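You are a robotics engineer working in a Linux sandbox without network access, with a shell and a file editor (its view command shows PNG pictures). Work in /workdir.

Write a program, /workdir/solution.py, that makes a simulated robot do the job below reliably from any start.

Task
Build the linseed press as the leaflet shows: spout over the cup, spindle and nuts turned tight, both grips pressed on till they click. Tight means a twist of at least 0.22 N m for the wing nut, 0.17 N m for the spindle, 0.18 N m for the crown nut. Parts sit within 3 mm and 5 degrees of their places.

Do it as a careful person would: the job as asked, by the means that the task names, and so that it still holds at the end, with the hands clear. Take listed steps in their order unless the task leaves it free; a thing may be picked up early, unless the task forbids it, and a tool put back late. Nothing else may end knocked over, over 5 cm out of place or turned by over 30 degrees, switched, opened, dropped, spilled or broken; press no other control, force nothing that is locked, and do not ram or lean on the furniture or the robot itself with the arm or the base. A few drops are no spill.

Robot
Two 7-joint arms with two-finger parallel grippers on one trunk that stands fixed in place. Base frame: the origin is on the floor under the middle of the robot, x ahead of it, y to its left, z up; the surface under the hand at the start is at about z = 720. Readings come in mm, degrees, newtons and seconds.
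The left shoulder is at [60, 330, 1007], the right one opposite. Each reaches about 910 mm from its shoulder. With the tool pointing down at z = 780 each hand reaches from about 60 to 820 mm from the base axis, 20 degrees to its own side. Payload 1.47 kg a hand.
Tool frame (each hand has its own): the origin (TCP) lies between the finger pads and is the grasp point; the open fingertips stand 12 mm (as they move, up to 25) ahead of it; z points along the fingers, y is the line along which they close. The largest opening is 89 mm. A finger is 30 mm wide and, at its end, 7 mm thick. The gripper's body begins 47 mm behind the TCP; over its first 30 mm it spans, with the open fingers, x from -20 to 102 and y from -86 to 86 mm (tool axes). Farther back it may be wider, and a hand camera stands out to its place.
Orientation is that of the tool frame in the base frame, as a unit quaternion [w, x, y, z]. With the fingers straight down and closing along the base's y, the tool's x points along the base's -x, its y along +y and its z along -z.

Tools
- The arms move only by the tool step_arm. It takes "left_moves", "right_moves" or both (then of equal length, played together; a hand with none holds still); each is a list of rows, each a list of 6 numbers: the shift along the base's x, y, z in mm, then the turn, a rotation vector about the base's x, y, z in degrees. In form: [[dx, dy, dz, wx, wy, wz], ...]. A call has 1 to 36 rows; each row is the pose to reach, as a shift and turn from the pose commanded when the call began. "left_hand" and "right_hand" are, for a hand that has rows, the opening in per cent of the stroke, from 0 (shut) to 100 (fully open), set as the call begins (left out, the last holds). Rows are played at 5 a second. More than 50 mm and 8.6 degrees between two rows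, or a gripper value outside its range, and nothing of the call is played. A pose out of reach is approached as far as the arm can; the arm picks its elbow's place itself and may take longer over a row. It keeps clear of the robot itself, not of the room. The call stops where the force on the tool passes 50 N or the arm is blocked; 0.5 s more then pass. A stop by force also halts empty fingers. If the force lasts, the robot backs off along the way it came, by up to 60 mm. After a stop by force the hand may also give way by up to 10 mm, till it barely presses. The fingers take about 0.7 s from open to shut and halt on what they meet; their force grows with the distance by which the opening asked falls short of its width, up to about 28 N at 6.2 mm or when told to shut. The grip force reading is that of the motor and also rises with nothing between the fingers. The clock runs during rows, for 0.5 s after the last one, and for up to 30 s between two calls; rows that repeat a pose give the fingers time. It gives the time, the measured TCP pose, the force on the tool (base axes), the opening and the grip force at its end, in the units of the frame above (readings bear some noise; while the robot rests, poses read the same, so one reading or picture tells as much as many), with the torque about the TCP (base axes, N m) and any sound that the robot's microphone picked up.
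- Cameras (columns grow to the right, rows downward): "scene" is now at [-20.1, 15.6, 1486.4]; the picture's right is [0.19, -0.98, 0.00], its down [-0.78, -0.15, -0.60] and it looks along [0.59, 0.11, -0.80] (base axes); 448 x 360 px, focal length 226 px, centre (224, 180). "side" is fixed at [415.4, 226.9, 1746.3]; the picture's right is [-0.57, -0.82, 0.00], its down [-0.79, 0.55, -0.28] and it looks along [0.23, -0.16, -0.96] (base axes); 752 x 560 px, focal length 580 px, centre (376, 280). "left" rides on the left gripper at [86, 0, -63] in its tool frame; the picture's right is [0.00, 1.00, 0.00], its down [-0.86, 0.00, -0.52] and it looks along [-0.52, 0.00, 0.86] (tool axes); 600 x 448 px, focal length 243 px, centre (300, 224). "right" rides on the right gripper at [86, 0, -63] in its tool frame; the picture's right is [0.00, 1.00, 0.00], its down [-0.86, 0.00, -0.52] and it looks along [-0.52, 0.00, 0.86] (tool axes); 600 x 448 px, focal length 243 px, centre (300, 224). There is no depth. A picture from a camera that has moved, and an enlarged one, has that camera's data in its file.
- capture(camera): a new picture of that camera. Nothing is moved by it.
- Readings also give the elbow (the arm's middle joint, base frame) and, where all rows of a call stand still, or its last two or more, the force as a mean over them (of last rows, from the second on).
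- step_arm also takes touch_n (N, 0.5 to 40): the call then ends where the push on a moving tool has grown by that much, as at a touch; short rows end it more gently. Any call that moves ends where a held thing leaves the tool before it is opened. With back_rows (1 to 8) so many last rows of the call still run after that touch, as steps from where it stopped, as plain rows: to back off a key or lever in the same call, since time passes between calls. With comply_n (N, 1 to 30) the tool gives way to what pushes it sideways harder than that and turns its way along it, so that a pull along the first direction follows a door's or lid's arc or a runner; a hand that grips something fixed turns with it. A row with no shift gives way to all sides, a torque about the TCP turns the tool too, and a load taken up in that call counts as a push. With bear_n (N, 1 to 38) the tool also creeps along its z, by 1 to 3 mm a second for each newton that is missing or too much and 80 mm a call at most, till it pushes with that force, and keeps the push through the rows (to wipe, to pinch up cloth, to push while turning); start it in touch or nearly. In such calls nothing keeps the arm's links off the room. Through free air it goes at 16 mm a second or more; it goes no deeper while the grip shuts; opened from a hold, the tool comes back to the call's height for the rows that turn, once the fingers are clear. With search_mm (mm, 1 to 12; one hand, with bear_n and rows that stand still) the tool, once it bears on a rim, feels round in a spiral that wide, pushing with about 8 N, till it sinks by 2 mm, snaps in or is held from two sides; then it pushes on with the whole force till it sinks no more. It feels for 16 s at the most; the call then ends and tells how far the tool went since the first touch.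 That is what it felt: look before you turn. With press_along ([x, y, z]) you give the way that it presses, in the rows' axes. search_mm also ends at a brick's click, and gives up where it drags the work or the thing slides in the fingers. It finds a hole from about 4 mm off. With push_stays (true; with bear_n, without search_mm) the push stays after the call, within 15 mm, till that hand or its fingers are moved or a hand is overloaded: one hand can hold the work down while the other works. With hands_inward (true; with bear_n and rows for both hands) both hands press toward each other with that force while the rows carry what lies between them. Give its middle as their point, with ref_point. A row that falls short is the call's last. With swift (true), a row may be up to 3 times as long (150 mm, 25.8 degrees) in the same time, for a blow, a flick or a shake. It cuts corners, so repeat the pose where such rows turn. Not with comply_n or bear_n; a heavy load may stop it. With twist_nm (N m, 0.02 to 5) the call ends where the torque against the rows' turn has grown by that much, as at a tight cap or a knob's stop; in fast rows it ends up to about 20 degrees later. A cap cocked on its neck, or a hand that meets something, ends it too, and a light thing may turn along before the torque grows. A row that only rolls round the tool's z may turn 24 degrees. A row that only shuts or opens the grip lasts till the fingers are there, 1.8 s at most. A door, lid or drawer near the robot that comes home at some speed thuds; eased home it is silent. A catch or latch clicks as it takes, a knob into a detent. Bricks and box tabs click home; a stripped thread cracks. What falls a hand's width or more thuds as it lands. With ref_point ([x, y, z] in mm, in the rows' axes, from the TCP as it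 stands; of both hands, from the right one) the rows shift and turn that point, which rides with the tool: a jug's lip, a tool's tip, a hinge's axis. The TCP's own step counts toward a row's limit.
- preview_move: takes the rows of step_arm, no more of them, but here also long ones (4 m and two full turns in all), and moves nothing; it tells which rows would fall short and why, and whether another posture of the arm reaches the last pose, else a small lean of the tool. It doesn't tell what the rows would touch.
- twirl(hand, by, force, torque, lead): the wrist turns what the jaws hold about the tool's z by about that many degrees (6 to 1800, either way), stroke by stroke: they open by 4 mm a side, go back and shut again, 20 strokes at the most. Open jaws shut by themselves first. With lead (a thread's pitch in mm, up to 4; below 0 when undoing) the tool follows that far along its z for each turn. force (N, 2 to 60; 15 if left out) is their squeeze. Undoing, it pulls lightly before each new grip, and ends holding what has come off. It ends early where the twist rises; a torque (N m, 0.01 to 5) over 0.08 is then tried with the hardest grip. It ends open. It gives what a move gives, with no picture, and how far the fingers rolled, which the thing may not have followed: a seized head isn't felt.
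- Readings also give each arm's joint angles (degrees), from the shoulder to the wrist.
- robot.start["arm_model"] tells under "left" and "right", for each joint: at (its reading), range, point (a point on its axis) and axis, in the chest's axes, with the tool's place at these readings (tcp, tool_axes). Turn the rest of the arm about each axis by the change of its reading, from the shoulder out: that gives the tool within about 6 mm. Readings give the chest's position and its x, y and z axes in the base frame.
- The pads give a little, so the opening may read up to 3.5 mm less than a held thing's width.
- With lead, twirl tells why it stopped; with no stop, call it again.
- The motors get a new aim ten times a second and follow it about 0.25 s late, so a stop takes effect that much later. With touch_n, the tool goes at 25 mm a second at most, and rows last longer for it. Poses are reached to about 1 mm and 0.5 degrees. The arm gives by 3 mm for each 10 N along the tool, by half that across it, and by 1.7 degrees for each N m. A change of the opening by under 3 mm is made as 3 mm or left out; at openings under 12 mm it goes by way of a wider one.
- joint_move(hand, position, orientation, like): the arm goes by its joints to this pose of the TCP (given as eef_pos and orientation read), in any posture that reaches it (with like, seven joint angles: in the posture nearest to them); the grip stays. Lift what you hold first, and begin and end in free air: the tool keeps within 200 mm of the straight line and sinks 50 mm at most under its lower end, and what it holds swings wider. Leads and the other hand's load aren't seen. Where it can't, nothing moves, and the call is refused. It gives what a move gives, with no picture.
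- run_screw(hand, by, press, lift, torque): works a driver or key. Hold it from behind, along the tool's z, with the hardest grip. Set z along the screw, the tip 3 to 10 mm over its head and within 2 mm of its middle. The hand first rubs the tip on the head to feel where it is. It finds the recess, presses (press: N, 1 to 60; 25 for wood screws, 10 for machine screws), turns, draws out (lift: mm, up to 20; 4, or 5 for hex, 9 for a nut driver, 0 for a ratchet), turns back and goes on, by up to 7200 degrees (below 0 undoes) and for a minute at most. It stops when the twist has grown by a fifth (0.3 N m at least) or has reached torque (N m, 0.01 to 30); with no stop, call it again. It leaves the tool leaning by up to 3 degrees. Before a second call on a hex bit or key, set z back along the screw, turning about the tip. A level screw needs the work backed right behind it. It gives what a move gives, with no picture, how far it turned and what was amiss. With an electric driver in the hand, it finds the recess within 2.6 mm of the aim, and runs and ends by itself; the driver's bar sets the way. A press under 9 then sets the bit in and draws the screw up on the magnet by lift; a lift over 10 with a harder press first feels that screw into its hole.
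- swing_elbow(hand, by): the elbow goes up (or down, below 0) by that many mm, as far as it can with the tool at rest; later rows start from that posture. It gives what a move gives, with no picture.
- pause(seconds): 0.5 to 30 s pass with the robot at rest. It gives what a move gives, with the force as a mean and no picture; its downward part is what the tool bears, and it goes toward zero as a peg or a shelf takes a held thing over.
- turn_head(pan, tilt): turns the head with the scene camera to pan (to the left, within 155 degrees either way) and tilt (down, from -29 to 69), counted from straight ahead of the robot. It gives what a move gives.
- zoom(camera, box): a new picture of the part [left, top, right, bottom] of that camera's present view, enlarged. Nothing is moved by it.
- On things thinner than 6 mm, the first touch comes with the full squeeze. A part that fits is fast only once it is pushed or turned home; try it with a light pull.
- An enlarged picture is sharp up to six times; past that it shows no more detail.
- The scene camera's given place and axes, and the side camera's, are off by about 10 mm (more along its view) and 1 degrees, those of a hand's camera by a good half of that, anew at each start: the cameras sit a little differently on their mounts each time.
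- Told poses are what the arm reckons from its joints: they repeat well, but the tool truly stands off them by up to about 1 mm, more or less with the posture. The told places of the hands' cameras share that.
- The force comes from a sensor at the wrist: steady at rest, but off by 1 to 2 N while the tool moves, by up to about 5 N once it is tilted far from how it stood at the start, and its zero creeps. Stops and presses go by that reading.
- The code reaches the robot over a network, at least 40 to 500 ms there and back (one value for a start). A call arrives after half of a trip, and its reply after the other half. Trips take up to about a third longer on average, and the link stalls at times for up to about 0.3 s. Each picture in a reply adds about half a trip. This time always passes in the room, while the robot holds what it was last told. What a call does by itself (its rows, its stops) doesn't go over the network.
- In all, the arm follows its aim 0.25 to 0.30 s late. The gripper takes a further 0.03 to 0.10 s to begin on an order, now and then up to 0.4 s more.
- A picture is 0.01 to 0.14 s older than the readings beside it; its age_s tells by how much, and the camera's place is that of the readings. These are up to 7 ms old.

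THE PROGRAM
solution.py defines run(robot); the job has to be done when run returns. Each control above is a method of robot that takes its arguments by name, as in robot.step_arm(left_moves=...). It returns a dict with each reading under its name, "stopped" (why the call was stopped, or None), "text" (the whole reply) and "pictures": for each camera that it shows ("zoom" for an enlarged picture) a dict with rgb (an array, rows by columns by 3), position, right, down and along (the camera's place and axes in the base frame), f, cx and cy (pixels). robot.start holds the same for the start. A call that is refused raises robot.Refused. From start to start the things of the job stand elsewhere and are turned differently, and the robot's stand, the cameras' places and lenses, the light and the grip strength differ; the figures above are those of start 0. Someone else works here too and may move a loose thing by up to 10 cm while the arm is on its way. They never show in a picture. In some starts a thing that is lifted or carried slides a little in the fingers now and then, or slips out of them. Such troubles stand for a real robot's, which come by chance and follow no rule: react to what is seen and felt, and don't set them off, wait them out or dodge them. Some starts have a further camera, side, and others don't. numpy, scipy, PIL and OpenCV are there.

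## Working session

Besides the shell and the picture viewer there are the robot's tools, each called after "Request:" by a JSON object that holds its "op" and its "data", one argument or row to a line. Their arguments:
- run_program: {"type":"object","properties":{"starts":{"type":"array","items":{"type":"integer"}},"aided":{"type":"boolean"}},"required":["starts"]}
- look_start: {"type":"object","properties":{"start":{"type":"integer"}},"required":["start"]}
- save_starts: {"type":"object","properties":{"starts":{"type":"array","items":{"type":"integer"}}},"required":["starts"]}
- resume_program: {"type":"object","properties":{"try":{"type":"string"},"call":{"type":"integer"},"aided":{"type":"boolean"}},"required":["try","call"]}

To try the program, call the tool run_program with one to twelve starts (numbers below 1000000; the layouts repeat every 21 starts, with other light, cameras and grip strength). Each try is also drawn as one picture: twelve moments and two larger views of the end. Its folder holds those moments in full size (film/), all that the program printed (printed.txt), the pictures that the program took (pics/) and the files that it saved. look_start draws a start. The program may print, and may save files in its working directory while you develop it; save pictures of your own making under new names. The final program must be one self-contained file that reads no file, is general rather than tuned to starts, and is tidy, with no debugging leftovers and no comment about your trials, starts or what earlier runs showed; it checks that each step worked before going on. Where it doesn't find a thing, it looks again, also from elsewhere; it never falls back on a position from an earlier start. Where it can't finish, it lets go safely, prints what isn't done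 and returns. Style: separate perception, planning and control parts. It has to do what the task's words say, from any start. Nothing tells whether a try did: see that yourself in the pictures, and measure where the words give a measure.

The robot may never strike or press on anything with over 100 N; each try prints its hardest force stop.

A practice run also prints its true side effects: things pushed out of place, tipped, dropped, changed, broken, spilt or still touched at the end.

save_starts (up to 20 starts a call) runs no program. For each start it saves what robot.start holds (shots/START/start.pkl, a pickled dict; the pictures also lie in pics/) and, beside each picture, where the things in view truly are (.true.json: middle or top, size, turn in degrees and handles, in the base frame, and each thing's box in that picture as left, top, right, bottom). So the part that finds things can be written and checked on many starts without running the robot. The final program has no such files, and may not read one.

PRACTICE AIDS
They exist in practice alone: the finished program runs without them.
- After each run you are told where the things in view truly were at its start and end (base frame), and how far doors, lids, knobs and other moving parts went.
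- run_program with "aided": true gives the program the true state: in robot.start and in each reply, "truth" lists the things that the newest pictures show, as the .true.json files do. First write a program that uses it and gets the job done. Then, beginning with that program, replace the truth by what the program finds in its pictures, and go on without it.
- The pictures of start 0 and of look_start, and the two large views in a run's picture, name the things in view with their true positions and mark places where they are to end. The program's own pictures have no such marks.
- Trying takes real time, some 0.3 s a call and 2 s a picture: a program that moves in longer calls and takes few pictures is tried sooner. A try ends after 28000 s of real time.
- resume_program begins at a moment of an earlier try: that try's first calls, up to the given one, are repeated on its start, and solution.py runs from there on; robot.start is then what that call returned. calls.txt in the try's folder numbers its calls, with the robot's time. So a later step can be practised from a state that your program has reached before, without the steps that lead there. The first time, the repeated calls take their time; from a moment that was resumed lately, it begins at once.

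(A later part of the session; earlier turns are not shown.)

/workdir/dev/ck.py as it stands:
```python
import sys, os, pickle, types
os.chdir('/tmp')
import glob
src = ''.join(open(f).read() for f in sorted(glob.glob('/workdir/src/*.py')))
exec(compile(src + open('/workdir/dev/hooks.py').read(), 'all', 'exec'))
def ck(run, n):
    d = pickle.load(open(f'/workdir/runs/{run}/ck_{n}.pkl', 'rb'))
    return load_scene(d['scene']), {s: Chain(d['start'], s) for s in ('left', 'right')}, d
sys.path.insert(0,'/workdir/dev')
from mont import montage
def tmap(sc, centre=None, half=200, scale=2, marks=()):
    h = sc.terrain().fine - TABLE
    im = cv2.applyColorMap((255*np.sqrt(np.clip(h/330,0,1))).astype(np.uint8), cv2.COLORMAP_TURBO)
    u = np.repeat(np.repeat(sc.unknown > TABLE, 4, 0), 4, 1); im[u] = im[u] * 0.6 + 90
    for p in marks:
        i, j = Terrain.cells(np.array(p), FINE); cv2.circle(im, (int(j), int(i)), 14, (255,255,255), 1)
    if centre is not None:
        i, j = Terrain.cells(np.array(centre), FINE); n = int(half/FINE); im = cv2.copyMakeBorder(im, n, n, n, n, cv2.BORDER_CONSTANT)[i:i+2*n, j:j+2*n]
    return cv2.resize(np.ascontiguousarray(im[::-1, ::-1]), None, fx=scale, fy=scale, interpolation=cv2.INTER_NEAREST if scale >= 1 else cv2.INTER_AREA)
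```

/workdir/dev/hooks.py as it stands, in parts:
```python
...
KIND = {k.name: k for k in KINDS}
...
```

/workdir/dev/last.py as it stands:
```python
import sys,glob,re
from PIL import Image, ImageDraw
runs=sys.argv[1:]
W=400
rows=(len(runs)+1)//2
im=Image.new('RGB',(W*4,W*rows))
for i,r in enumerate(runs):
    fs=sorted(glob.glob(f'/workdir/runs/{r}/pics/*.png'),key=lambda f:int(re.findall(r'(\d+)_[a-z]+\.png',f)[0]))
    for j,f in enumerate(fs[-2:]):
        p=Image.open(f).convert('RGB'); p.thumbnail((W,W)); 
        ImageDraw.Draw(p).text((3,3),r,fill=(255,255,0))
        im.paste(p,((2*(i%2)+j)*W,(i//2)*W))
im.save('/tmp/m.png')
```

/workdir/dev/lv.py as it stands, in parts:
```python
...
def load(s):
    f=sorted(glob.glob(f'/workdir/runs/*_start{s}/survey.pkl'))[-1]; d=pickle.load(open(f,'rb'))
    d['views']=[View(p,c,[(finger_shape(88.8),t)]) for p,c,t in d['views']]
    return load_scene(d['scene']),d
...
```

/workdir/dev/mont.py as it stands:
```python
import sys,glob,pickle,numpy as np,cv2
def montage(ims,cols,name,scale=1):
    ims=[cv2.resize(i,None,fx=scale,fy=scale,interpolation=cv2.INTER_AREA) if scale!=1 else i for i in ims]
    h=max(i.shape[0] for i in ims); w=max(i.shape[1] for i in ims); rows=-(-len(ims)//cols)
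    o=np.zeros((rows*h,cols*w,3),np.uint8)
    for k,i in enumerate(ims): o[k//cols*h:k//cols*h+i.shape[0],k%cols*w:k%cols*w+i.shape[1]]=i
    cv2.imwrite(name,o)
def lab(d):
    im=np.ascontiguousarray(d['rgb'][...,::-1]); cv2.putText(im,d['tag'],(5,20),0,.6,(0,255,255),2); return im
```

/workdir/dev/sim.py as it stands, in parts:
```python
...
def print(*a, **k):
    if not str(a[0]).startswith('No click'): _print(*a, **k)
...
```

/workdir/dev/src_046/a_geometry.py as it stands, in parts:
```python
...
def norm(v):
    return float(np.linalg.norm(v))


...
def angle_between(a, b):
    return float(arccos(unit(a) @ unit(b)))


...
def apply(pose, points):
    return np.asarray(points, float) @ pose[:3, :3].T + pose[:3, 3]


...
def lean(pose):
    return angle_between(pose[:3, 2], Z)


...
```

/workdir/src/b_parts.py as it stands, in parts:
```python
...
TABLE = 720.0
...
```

View /tmp/m.png

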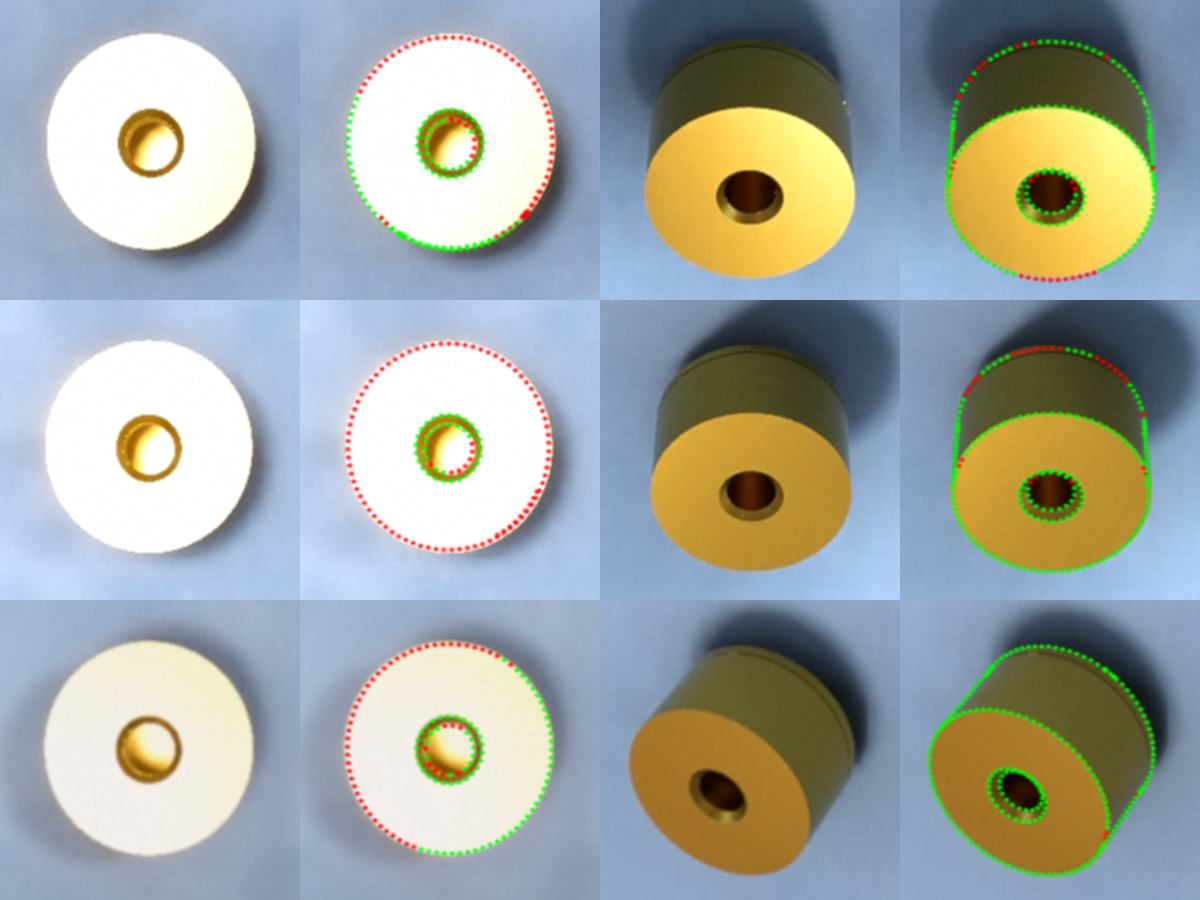

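```bash
cd /workdir && cat src/m_job.py src/l_fitter.py
```

```text
# =============================================================================
# Control: the job
# =============================================================================

ATTEMPTS = 9  # for each step
HAULS = 7  # for each step
PLAIN_SCORE = 0.62  # from here on a part is plain to see
SETBACKS = (Trouble, ValueError, IndexError, cv2.error)  # the last three come of pictures with nothing to fit to


class Job:
    """Goes through the leaflet step by step, and looks and tries again after any trouble."""

    def __init__(self, robot):
        self.hands = Hands(robot)
        self.scene = self.hands.scene
        self.fitter = Fitter(self.hands)
        self.shifts_left = collections.Counter({kind: 4 for kind in KINDS})
        self.hauls = collections.Counter()
        self.done = 0

    def persist(self, action, *arguments):
        """Does something, and after a setback backs off and does it anew."""
        for attempt in range(ATTEMPTS):
            try:
                if attempt:
                    self.hands.back_off()
                return action(*arguments)
            except SETBACKS as setback:
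                if attempt == ATTEMPTS - 1:
                    raise Trouble(setback) from setback
                print(f"Trying again: {setback}.")

    def find_lost(self, step):
        """Seeks what has slipped or is gone. The part for this step may be on its guide."""
        hands, scene = self.hands, self.scene
        while scene.lost and not hands.load:
            lost, seat, thing = scene.lost[0], step.seat_pose(scene), None
            kind = lost.kind
            if kind is step.kind and norm((lost.middle - seat[:3, 3])[:2]) < 25:
                guesses = [shift(z=height) @ seat @ turn(z=angle) for height in {0, step.short / 2, step.short}
                           for angle in range(0, kind.period if step.thread and kind.period else 1, 15)]
                thing = hands.examine(kind, seat[:3, 3], guesses)
            thing = thing or hands.seek(lost)
            scene.lost.pop(0)
            height = thing and step.height_of(thing.pose, scene)
            if kind is step.kind and height is not None and -4 < height < (0 if step.drops else step.short) + 5.5:
                thing.rest_at(frame(seat[:3, 3] + max(height - 1, 0) * Z * bool(step.thread or step.snaps),
                                    turn(z=yaw(thing.pose if step.thread else seat))))
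                scene.built.append(thing)
            elif thing:
                scene.add(thing)

    def free(self, things):
        """Does something to make one of these parts easier to take. Tells whether there was anything to do."""
        hands, scene = self.hands, self.scene
        tipped = [thing for thing in things if thing.shifts and lean(thing.pose) > thing.kind.staged[0] + 15]
        things = [thing for thing in things if thing.shifts < 4]
        if any(hands.move_aside(thing, righting=True) for thing in tipped) or any(map(hands.move_aside, things)):
            return True
        for thing in things:
            others = sorted((other for other in scene.loose if other is not thing and other.kind.holds),
                            key=lambda other: norm(other.middle - thing.middle) - other.kind.shape.radius)
            if hands.staging_plan(thing, others):
                needless = []
                for other in reversed(others[:6]):
                    rest = [some for some in others if some is not other and some not in needless]
                    needless += [other] * bool(hands.staging_plan(thing, rest))
                if any(hands.move_aside(other) for other in others[:6] if other not in needless):
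                    return True
        self.hauls[self.done] += 1
        return self.hauls[self.done] <= HAULS and any(map(hands.draw_near, things))

    def fetch(self, step):
        """Gets a part for this step into a hand, with a grasp that suits its seat."""
        hands, scene = self.hands, self.scene
        for turn_number in range(5):
            things = [thing for thing in scene.loose if thing.kind is step.kind]
            if not things and not scene.lost:
                scene.lost.append(Thing(step.kind, scene.base.pose @ shift(0, 100), score=0.0))
            if scene.lost:
                raise Trouble(f"the {step.kind.name} has to be sought")
            plans = [(hands.plan(thing, step.site(scene)), thing) for thing in things]
            plan, thing = min(plans, key=lambda entry: entry[0].cost if entry[0] else np.inf)
            easy = plan and (turn_number or plan.cost < 23 + 0.05 * lean(thing.pose))
            if easy or (plan and not hands.move_aside(thing)):
                return hands.take(thing, plan)
            if not plan and not self.free(things):
                hands.survey()
                for thing in [thing for thing in scene.loose if thing.kind is step.kind and not thing.studied]:
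                    scene.lose(thing)
                break
        raise Trouble(f"there is no way to take the {step.kind.name}")

    def attempt(self, step):
        """One try at a step. A part that does not go in as it is held is laid aside and studied anew."""
        hands, scene, fitter = self.hands, self.scene, self.fitter
        load, home = hands.load, False
        if load:
            load.tries += 1
            if load.thing.kind is not step.kind or load.tries > 2 or not load.aim_at(step.site(scene), scene.terrain()):
                hands.put_aside()
                scene.lose(load.thing)
        self.find_lost(step)
        if len(scene.built) == self.done:
            if not hands.load:
                self.make_room()
                if step.turned:
                    fitter.read_turn(step)
                self.fetch(step)
            home = fitter.insert(step)
        try:
            if step.thread:
                fitter.screw(step)
            elif step.snaps and not home:
                fitter.press(step)
            fitter.check(step)
        except Trouble:
            scene.lose(scene.built[-1])
            raise

    def do(self, step):
        self.persist(self.attempt, step)
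        self.done += 1
        for chain in self.hands.chains.values():
            chain.shunned.clear()

    def prepare(self):
        """Takes stock of the kit. What is not plain to see at first gets a second look before it is believed."""
        views = self.hands.survey(least=PLAIN_SCORE)
        if self.scene.missing():
            self.scene.take_stock(views + self.hands.survey(least=PLAIN_SCORE))
        if not self.scene.base:
            raise Trouble("the base is nowhere to be seen")

    def draw_base_near(self):
        """Draws the base a little nearer if a rod stands out of reach, past no loose part."""
        hands, scene = self.hands, self.scene
        if hands.load:
            hands.put_aside()
        self.find_lost(STEPS[0])
        plan = base_haul(scene, hands.chains)
        if plan:
            swept = Terrain(scene.unknown, [scene.base.points + share * plan.way for share in (0.5, 1)])
            for thing in [thing for thing in scene.loose if swept.room(thing.points[::10] + 14 * Z, 12).min() < 0]:
                if thing.kind.holds:
                    hands.move_aside(thing)
            hands.haul(scene.base, plan)
            hands.find_press()

    def make_room(self):
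        """Moves the parts that the press would hem in, as far as they can be got at by now."""
        things = hemmed_in(self.scene, self.hands.chains, [kind for kind in KINDS if self.shifts_left[kind] > 0])
        self.shifts_left = collections.Counter({thing.kind: self.shifts_left[thing.kind] for thing in things})
        for thing in things:
            self.shifts_left[thing.kind] -= self.hands.move_aside(thing) or self.hands.draw_near(thing)

    def look_over(self):
        """Looks at the finished press from two sides, and names the parts that are in sight but not in their places."""
        scene = self.scene
        views = self.hands.two_views(scene.base.pose[:3, 3] + 120 * Z, 170, scene.base)
        amiss = [thing.kind.name for thing in scene.built if (scene.score_in(views, thing) or 1) < 0.35]
        print("Not seen in place at the end: " + ", ".join(amiss) if amiss else "The press is built.")

    def clear_off(self):
        """Lets go safely of anything held and takes both hands away."""
        hands = self.hands
        if hands.load:
            hands.put_aside()
        hands.park(hands.arm)
        for arm in hands.arms.values():
            hands.park(arm)

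    def run(self):
        try:
            if not self.scene.base:
                self.persist(self.prepare)
            if not self.done:
                self.persist(self.draw_base_near)
            for step in STEPS[self.done:]:
                self.do(step)
            self.persist(self.look_over)
        except Trouble as trouble:
            left = ", ".join(step.kind.name for step in STEPS[self.done:])
            print(f"Stopped because {trouble}. Not fitted: {left or 'nothing'}.")
            with contextlib.suppress(*SETBACKS):
                self.hands.back_off()
        try:
            self.persist(self.clear_off)
        except Trouble as trouble:
            print(f"The hands could not be taken away because {trouble}.")


def run(robot):
    Job(robot).run()


# =============================================================================
# Control: fitting a part to the press
# =============================================================================

FIRMEST_PUSH = 45.0  # N


class Fitter:
    """Puts parts in, screws or presses them home, and checks that they sit."""

    def __init__(self, hands):
        self.hands, self.scene = hands, hands.scene
        self.presses = collections.Counter()

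    def read_turn(self, step):
        """Finds how the guide of this step stands turned."""
        carrier, shape = step.carrier(self.scene), step.turned
        views = self.hands.two_views(apply(carrier.pose, shape.middle), shape.radius + 8, carrier)
        poses = [carrier.pose @ turn(z=angle) for angle in range(0, 180, 4)]
        fits = [refine_in_all(views, shape, rough.pose, (1, 1, 1, 0, 0, 5))
                for view in views for rough in sweep(view, shape, poses, 2.5, keep=4)]
        if not fits:
            raise Trouble(f"the {carrier.kind.name} is not clearly seen")
        fit = max(fits, key=lambda fit: fit.score)
        carrier.rest_at(frame(carrier.pose[:3, 3], fit.pose))

    def line_up(self, step):
        """Looks at the held part and its guide. Gives the pose that the part is to have."""
        hands, scene, load = self.hands, self.scene, self.hands.load
        hands.look_in_hand()
        length, angle = distance(load.in_hand, inverse(load.grasp.pose))
        if length > 5 or angle > 8:
            raise Trouble(f"the {step.kind.name} has slid in the fingers")
        guide = step.guide_pose(scene)
        view = hands.arm.eye.close_up(apply(guide, step.guide.surface[::20]), 5,
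                                      scene.blockers(step.carrier(scene)) + [load.blocker])
        turning = {BASE.shape: 1.5, RODS: 0.6, BAR.shape: 1.5}.get(step.guide, 0)
        fit = follow(view, step.guide, guide, 5, (1.5, 1.5, 0.4, 0, 0, turning))
        if fit.sure and step.guide is BASE.shape:
            scene.move_base(fit.pose)
        if fit.sure:
            return fit.pose @ step.seat
        if fit.points > 60 and fit.score < 0.45 and not load.tries:
            hands.find_press()
            raise Trouble(f"the place for the {step.kind.name} is not clearly seen")
        return guide @ step.seat

    def lower(self, step, seat):
        """Lowers the held part into its seat, feeling for the way in. Tells whether it has got there."""
        hands, arm, load = self.hands, self.hands.arm, self.hands.load
        goal = load.tool_for(seat, step.period)
        floor = step.short if step.drops else -4

        def left():
            return load.pose[2, 3] - seat[2, 3] - step.short

        def sink_to(level, stride):
            stopped = arm.move(shift(z=level) @ goal, stride, touch_n=4)
            hands.watch(None)
            return stopped

        hands.watch(arm.move(shift(z=step.entry + 5) @ goal, 5, settle=2))
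        stopped = sink_to(max(step.entry - 8, floor), 1.5)
        if not stopped and step.entry - 8 > step.short + 12:
            stopped = sink_to(step.short + 6, 5)
        if not stopped and step.entry - 8 > floor:
            stopped = sink_to(floor, 1.5)
        before = np.inf
        while stopped and 2.5 < left() < before - 20:
            before = left()
            arm.play(np.zeros((2, 6)), bear_n=6 if step.kind.soft else 8, search_mm=3, press_along=[0, 0, -1])
            hands.watch(None)
        most = np.clip(step.entry - step.short - 1.2, 3, 5)
        if not -6 < left() < most:
            hands.look_in_hand()
        return -6 < left() < most

    def inward(self, pose, most):
        """The level way from a pose towards the middle of the base, cut to a length."""
        way = (self.scene.base.pose - pose)[:3, 3] * (1, 1, 0)
        return way * min(1, most / max(norm(way), 0.1))

    def centre(self, hanging):
        """Eases the held part off its seat, till the force is as it was hanging, and centres the cage on the base.

        Circles that close in on the middle take up the play between the parts under it.
        """
        hands, arm, load = self.hands, self.hands.arm, self.hands.load
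        highest = arm.pose[2, 3] + 2.2
        for _ in range(12):
            arm.rise(0.8, settle=1)
            if arm.force[2] < hanging + 1.5 or arm.pose[2, 3] > highest:
                break
        hands.look_in_hand(least=0.66)
        way, rows = self.inward(load.pose, 5), np.zeros((34, 6))
        for k, row in enumerate(rows, 1):
            row[:3] = way * min(k / 6, 1) + 2 * np.clip(min(k / 6, (32 - k) / 18), 0, 1) * heading(30 * k)
        arm.play(rows, touch_n=7)
        hands.watch(None)
        if norm(self.inward(load.pose, 3)) > 0.7:
            arm.move(moved(arm.aim, self.inward(load.pose, 3)), 0.5, settle=1, touch_n=4)

    def insert(self, step):
        """Brings the load onto its guide. A part with a thread stays in the fingers if they can turn it so."""
        hands, scene, arm, load = self.hands, self.scene, self.hands.arm, self.hands.load
        hover, before = shift(z=step.entry + HOVER) @ load.target, scene.base.pose
        hands.carry_over(hover)
        if not scene.look_at_press(arm.eye, [load.blocker]):
            hands.find_press()
            raise Trouble("the base has moved")
        hands.watch(arm.move(scene.base.pose @ inverse(before) @ hover @ inverse(load.in_hand), 25, settle=2))
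        seat = self.line_up(step)
        if step.kind is PUCK:
            seat = moved(seat, self.inward(seat, 0.7))
        clicks, hanging = hands.link.clicks, arm.force[2]
        there = self.lower(step, seat)
        clicked = step.snaps and hands.link.clicks > clicks
        if not (clicked or there):
            raise Trouble(f"the {step.kind.name} does not go into its place")
        if step.kind in (RING, PISTON) and not step.drops:
            self.centre(hanging)
            seat = frame(load.pose[:3, 3], seat)
        thing, held = load.thing, load.grasp.pose
        level = step.seat_pose(scene)[2, 3] + (0 if step.drops or clicked else step.short)
        thing.rest_at(frame((*seat[:2, 3], level), turn(z=yaw(load.pose if step.thread else seat))))
        on_axis = lean(held) > 176 and norm(held[:2, 3]) < 1.5
        if step.thread and on_axis and load.grasp.width == step.kind.holds[0].width:
            hands.load = None
        else:
            hands.let_go(40)
        scene.built.append(thing)
        return clicked or not (step.thread or step.snaps)

    def reach_for(self, thing, poses, opening, costs=0.0):
        """Brings the fingers, so far open, over a part of the press and looks. Gives the best of the tool poses."""
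        hands, scene, top = self.hands, self.scene, thing.kind.shape.high[2] * Z
        costs = {side: costs + 2 * (arm is not hands.arm) for side, arm in hands.arms.items()}
        found = best_reach(poses, costs, opening, scene.terrain(thing), hands.chains, ((0, 0, 35),))
        if not found:
            raise Trouble(f"no hand can get over the {thing.kind.name}")
        arm, goal = hands.use(found[0]), poses[found[1]]
        hands.travel(arm, shift(z=35) @ goal, (opening,))
        view = arm.eye.close_up(thing.points[::20], 10, scene.blockers(thing))
        fit = follow(view, thing.kind.shape, thing.pose, 6, (2, 2, 1.5, 1.5, 1.5, 5 * bool(thing.kind.period)))
        return moved(goal, apply(fit.pose, top) - apply(thing.pose, top)) if fit.sure else goal

    def new_grip(self, thread, centre):
        """Opens the fingers, turns them back round the part, and shuts them upright with the TCP at centre."""
        hands, arm = self.hands, self.hands.arm
        arm.open_to(thread.opening)
        hands.watch(arm.roll(-thread.stroke if thread.stroke == 180 else arm.roll_left - thread.stroke))
        arm.aim = arm.pose
        hands.watch(arm.move(frame(centre, rotation(swing(arm.aim[:3, 2], -Z)) @ arm.aim[:3, :3]), settle=1))
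        arm.open_to(0)

    def tighten(self, thread):
        """Turns on in small steps while the twist rises. Tells the twist that two readings bore out."""
        arm, twists = self.hands.arm, [0.0]
        while len(twists) < 22 and min(twists[-2:]) < thread.aim and (len(twists) < 8 or max(twists) > 0.14):
            self.hands.watch(arm.roll(3))
            twists.append(arm.twist)
        return sorted(twists)[-2]

    def screw(self, step):
        """Turns the part down its thread, stroke by stroke, until it is tight."""
        hands, thing, thread, hold = self.hands, self.scene.built[-1], step.thread, step.kind.holds[0]
        if not -4.5 < hands.arm.width - hold.width < 2:
            foot = apply(thing.pose, (hold.span[0] + 1.5) * Z)
            poses = fingertips_at(foot, hold.width, yaw(thing.pose) + np.array(hold.turns))
            goal = self.reach_for(thing, poses, thread.opening)
            hands.arm.move(goal, 5, settle=1, touch_n=5)
            hands.arm.open_to(0)
        arm, travel = hands.arm, thing.pose[2, 3] - step.seat_pose(self.scene)[2, 3]
        top, turned, twist = arm.pose[2, 3], 0.0, 0.0
        while twist < 1.25 * thread.enough and turned * thread.pitch < 360 * (travel + 4):
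            if not -4.5 < arm.width - hold.width < 6:
                raise Trouble(f"the {step.kind.name} is not properly between the fingers")
            stroke, before = max(arm.roll_left, 10), arm.roll_left
            sink = np.clip(arm.aim[2, 3] - top + travel, 0, thread.pitch * stroke / 360)
            stopped = arm.roll(stroke, stride=14, twist_nm=0.2, **(dict(sink=sink) if turned else dict(bear_n=3)))
            turned += max(before - arm.roll_left, 20)
            centre = np.append(arm.pose[:2, 3], top - min(turned * thread.pitch / 360, travel))
            if stopped and arm.roll_left < 70:
                self.new_grip(thread, centre)
            if stopped:
                twist = max(twist, self.tighten(thread))
            if twist < 1.25 * thread.enough and arm.roll_left < 110:
                self.new_grip(thread, centre)
        if twist < 1.1 * thread.enough:
            raise Trouble(f"the {step.kind.name} does not come tight")
        print(f"The {step.kind.name} is tight at {twist:.2f} N m.")
        thing.rest_at(frame(step.seat_pose(self.scene)[:3, 3], turn(z=yaw(arm.pose))))
        arm.open_to(thread.opening + 10)
        arm.rise(40, settle=1)

    def press(self, step):
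        """Presses the part down its pin with the shut fingertips until it clicks."""
        hands, thing = self.hands, self.scene.built[-1]
        leans, angles = (0, 15, -15, 30), range(0, 360, 30)
        poses = fingertips_at(apply(thing.pose, thing.kind.shape.high[2] * Z), 0, angles, leans)
        goal = self.reach_for(thing, poses, 0, 0.2 * np.abs(np.repeat(leans, len(angles))))
        arm, clicks = hands.arm, hands.link.clicks
        hands.watch(arm.move(shift(z=8) @ goal, 10))
        unloaded = arm.force
        arm.move(shift(z=-8) @ goal, 1.5, touch_n=4)
        while hands.link.clicks == clicks and arm.pose[2, 3] > goal[2, 3] - 9:
            push = arm.force - unloaded
            if push[2] > FIRMEST_PUSH or arm.move(moved(arm.aim, (*0.4 * push[:2], -2.5)), settle=1):
                break
        arm.move(shift(z=35) @ goal, 10)
        arm.open_to(50)
        self.presses[step] += 1
        if hands.link.clicks == clicks and self.presses[step] < 3:
            raise Trouble(f"the {step.kind.name} has not clicked")
        if hands.link.clicks == clicks:
            print(f"No click was heard from a {step.kind.name}.")
        thing.rest_at(step.seat_pose(self.scene))

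    def check(self, step):
        """Makes sure that the part sits in its place, with a look from the hand and more looks if need be."""
        hands, scene, thing, kind = self.hands, self.scene, self.scene.built[-1], step.kind
        view = hands.arm.eye.close_up(thing.points[::20], 10, scene.blockers(thing))
        turns = range(-30, 31, 10) if step.thread and kind.period else (0,)
        fit = follow(view, kind.shape, thing.pose, 5, (2, 2, 2, 1.5, 1.5, 4 * bool(kind.period)), turns)
        if kind is PAN and fit.sure:
            fit = with_spout([view], fit)
        height = step.height_of(fit.pose, scene)
        if fit.sure and height is not None and abs(height - 1.5) < 4:
            return
        guesses = [thing.pose, fit.pose, shift(z=step.short or 4) @ thing.pose]
        seen = hands.examine(kind, thing.pose[:3, 3], guesses, subject=thing)
        height = seen and step.height_of(seen.pose, scene)
        if not ((fit.score > 0.35 and not seen) or (height is not None and abs(height - 1.5) < 4)):
            raise Trouble(f"the {kind.name} does not sit in its place")
```

```bash
cd /workdir && ./mk '{"resume":"049_start326/ck_832.pkl","judge":1,"back":true}'
```

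```text
(no output)
```

Request:
{"op": "resume_program", "data": {
  "try": "049_start326",
  "call": 832,
  "aided": true
}}

```text
start 326: the program ran to its end; ended at 1843 s after 227 calls; force stops 0; side effects: none; picture: runs/051_start326/film.png
truly, at the start (base frame, mm): press base middle [580.0, -19.0, 811.0], turned 170.0 degrees; catch cup middle [756.0, 158.0, 736.0], turned 18.0 degrees; drip pan middle [896.0, -155.0, 729.0], turned -86.0 degrees; drain plate middle [382.0, 105.0, 726.0], turned 96.0 degrees; cage ring middle [615.0, 331.0, 731.0], turned -94.0 degrees; cage ring middle [754.0, -88.0, 731.0], turned 153.0 degrees; cage ring middle [701.0, 247.0, 731.0], turned 86.0 degrees; linseed puck middle [530.0, 197.0, 732.0], turned -173.0 degrees; press piston middle [418.0, -250.0, 738.0], turned 67.0 degrees; crosshead middle [652.0, -218.0, 732.0], turned -84.0 degrees; pillar middle [738.0, -231.0, 794.0], turned -96.0 degrees; thick washer middle [629.0, -378.0, 723.0], turned -36.0 degrees; pillar middle [727.0, -350.0, 794.0], turned -96.0 degrees; thick washer middle [511.0, -217.0, 723.0], turned 21.0 degrees; turning bar middle [343.0, -365.0, 734.0], turned 107.0 degrees; wing nut middle [916.0, -259.0, 730.0], turned 133.0 degrees
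truly, at the end (base frame, mm): press base middle [580.0, -19.0, 811.0], turned 170.0 degrees; catch cup middle [589.0, 33.0, 751.0], turned -27.0 degrees; drip pan middle [578.0, -33.0, 781.0], turned 170.0 degrees; cage ring middle [575.0, -44.0, 787.0], turned -130.0 degrees; cage ring middle [575.0, -45.0, 823.0], turned 171.0 degrees; cage ring middle [575.0, -45.0, 805.0], turned 51.0 degrees; press piston middle [576.0, -45.0, 830.0], turned 85.0 degrees; crosshead middle [576.0, -44.0, 872.0], turned -10.0 degrees; pillar middle [509.0, -33.0, 797.0], turned -55.0 degrees; thick washer middle [508.0, -33.0, 881.0], turned -56.0 degrees; pillar middle [642.0, -56.0, 797.0], turned -70.0 degrees; thick washer middle [642.0, -56.0, 881.0], turned 20.0 degrees; turning bar middle [576.0, -44.0, 930.0], turned -80.0 degrees; wing nut middle [509.0, -32.0, 894.0], turned 56.0 degrees; wing nut middle [643.0, -56.0, 894.0], turned 120.0 degrees; spindle middle [576.0, -44.0, 895.0], turned 99.0 degrees
The press is built.
off 0.8 1.5 1.5 1.4
done 20 calls 1058 cpu 18 wall 850 []
```

```bash
cd /workdir; grep -E "FIT identify|PLAN|PRINT|STEP|TROUBLE" runs/051_start326/log.txt | cut -c1-200 | head -40; python3 dev/last.py 051_start326
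```

```text
[834] =========== STEP 17 crown nut cpu 0 wall 11
[849]   FIT identify crown nut spot [417.22  78.84 720.  ] 0.86 n=375 mid [420.09  81.97 728.75] lean 178
[849] PLAN crown nut 2.7s ('right', 26.9, 'lean', 58, 30, 'tcp', [-15.0, 0.0, -8.0], 'w', 26.8, 'from', [420.0, 82.0, 741.0], 'to', [394.0, 35.0, 733.0], 90, 42.8, 38.8)
[849] PLAN grip 0.5s ('right', 27.7, 'lean', 30, 30, 'tcp', [-19.0, 0.0, 12.0], 'w', 23, 'from', [602.0, -159.0, 731.0], 'to', [536.0, -195.0, 731.0], 90, 39.0, 35.0)
[849] PLAN crown nut 0.0s None
[849] PLAN crown nut 2.5s ('right', 26.9, 'lean', 58, 30, 'tcp', [-15.0, 0.0, -8.0], 'w', 26.8, 'from', [420.0, 82.0, 741.0], 'to', [394.0, 35.0, 733.0], 90, 42.8, 38.8)
[864] PLAN crown nut 0.2s ('left', 14.7, 'lean', 60, 30, 'tcp', [-15.0, 0.0, 23.0], 'w', 26.8, 'from', [394.0, 35.0, 733.0], 'to', [575.0, -44.0, 928.0], 0, 42.8, 38.8)
[942] PRINT The crown nut is tight at 0.34 N m.
[945] =========== STEP 18 grip cpu 10 wall 481
[952] PLAN grip 0.1s None
[952] PLAN grip 0.1s ('right', 16.6, 'lean', 60, 30, 'tcp', [-15.0, 0.0, 38.0], 'w', 23, 'from', [566.0, -245.0, 731.0], 'to', [567.0, 8.0, 927.0], 0, 39.0, 35.0)
[992] =========== STEP 19 grip cpu 14 wall 600
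[992] PLAN grip 0.1s None
[992] PLAN grip 0.4s ('right', 27.7, 'lean', 30, 30, 'tcp', [-19.0, 0.0, 12.0], 'w', 23, 'from', [602.0, -159.0, 731.0], 'to', [536.0, -195.0, 731.0], 90, 39.0, 35.0)
[1009] PLAN grip 0.2s ('left', 16.4, 'lean', 30, 60, 'tcp', [19.0, 0.0, 34.0], 'w', 23, 'from', [536.0, -195.0, 732.0], 'to', [584.0, -95.0, 927.0], 0, 39.0, 35.0)
[1020] TROUBLE joint_move was refused: it found no way there; nothing moved
[1057] PRINT The press is built.
[1058] PRINT off 0.8 1.5 1.5 1.4
[1058] PRINT done 20 calls 1058 cpu 18 wall 850 []
```

View /tmp/m.png

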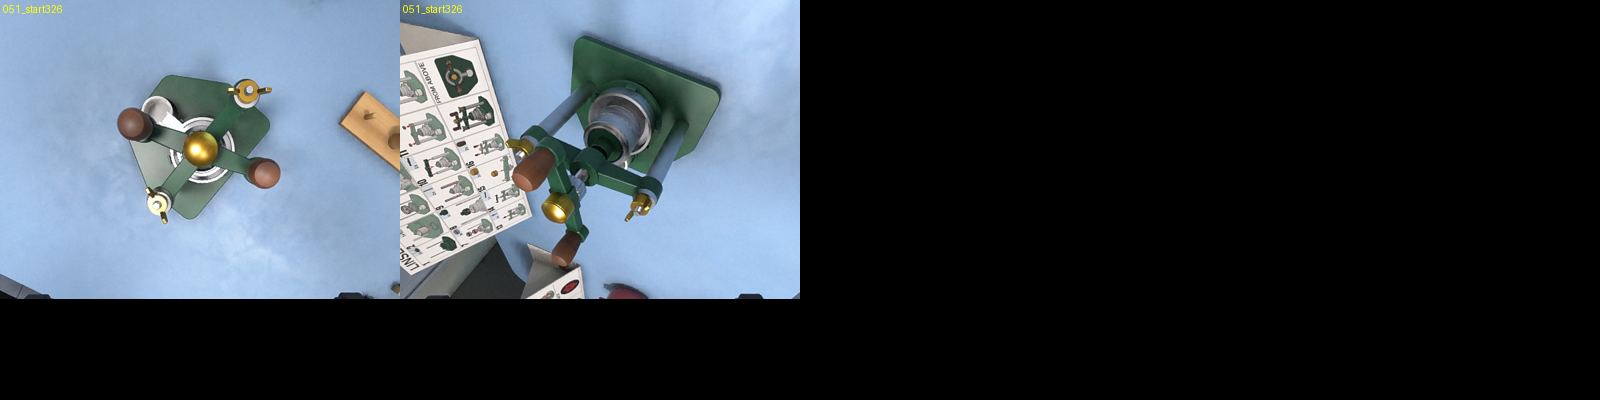

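```bash
cd /workdir && cat > /tmp/t21.py <<'EOF'
exec(open('/workdir/dev/ck.py').read())
D=pickle.load(open('/tmp/fa.pkl','rb'))+pickle.load(open('/tmp/fb.pkl','rb'))
print(len(D))
def ev(f,c=.35): return (f[1]-c)*f[2]*f[3]
def sunk(kind,f): return TABLE-apply(f[0],kind.shape.surface)[:,2].min()
def same(kind,a,b):
    ang=angle_between(a[0][:3,2],b[0][:3,2]); ang=min(ang,180-ang) if kind.two_ended else ang
    return norm(apply(a[0],kind.shape.middle)-apply(b[0],kind.shape.middle))<5 and ang<15
for run,n,m,name,spot,res,F in D:
    kind=KIND[name]
    if not F: continue
    levels = {0.0, max(round(spot[2] - TABLE), 0)} if spot[2] < TABLE + 25 else {spot[2] - TABLE}
    w=[]
    for f in F:
        lowest=-sunk(kind,f)
        w.append(f[2]*f[3]*np.interp(lowest, (-9, -5), (0.3, 1))*np.interp(min(abs(lowest - level) for level in levels), (2.5, 5), (1, 0.75)))
    s=np.array([f[1] for f in F]); ch=max(.35,.7*s[np.argmax((s-.35)*w)]); new=F[np.argmax((s-ch)*w)]
    old=max(F,key=ev)
    d=lambda f:f'{f[1]:.2f}x{f[2]} lean {lean(f[0]):.0f} sunk {sunk(kind,f):.0f} col {f[3]:.1f}'
    if not same(kind,old,new) and max(old[1],new[1])>.5: print(run[:3],run[9:],n,name,np.round(spot),'OLD',d(old),'NEW',d(new))
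EOF
python3 /tmp/t21.py
```

```text
149
049 326 775 crown nut [568. 307. 720.] OLD 0.75x330 lean 175 sunk 7 col 1.0 NEW 0.88x233 lean 3 sunk 2 col 1.0
```

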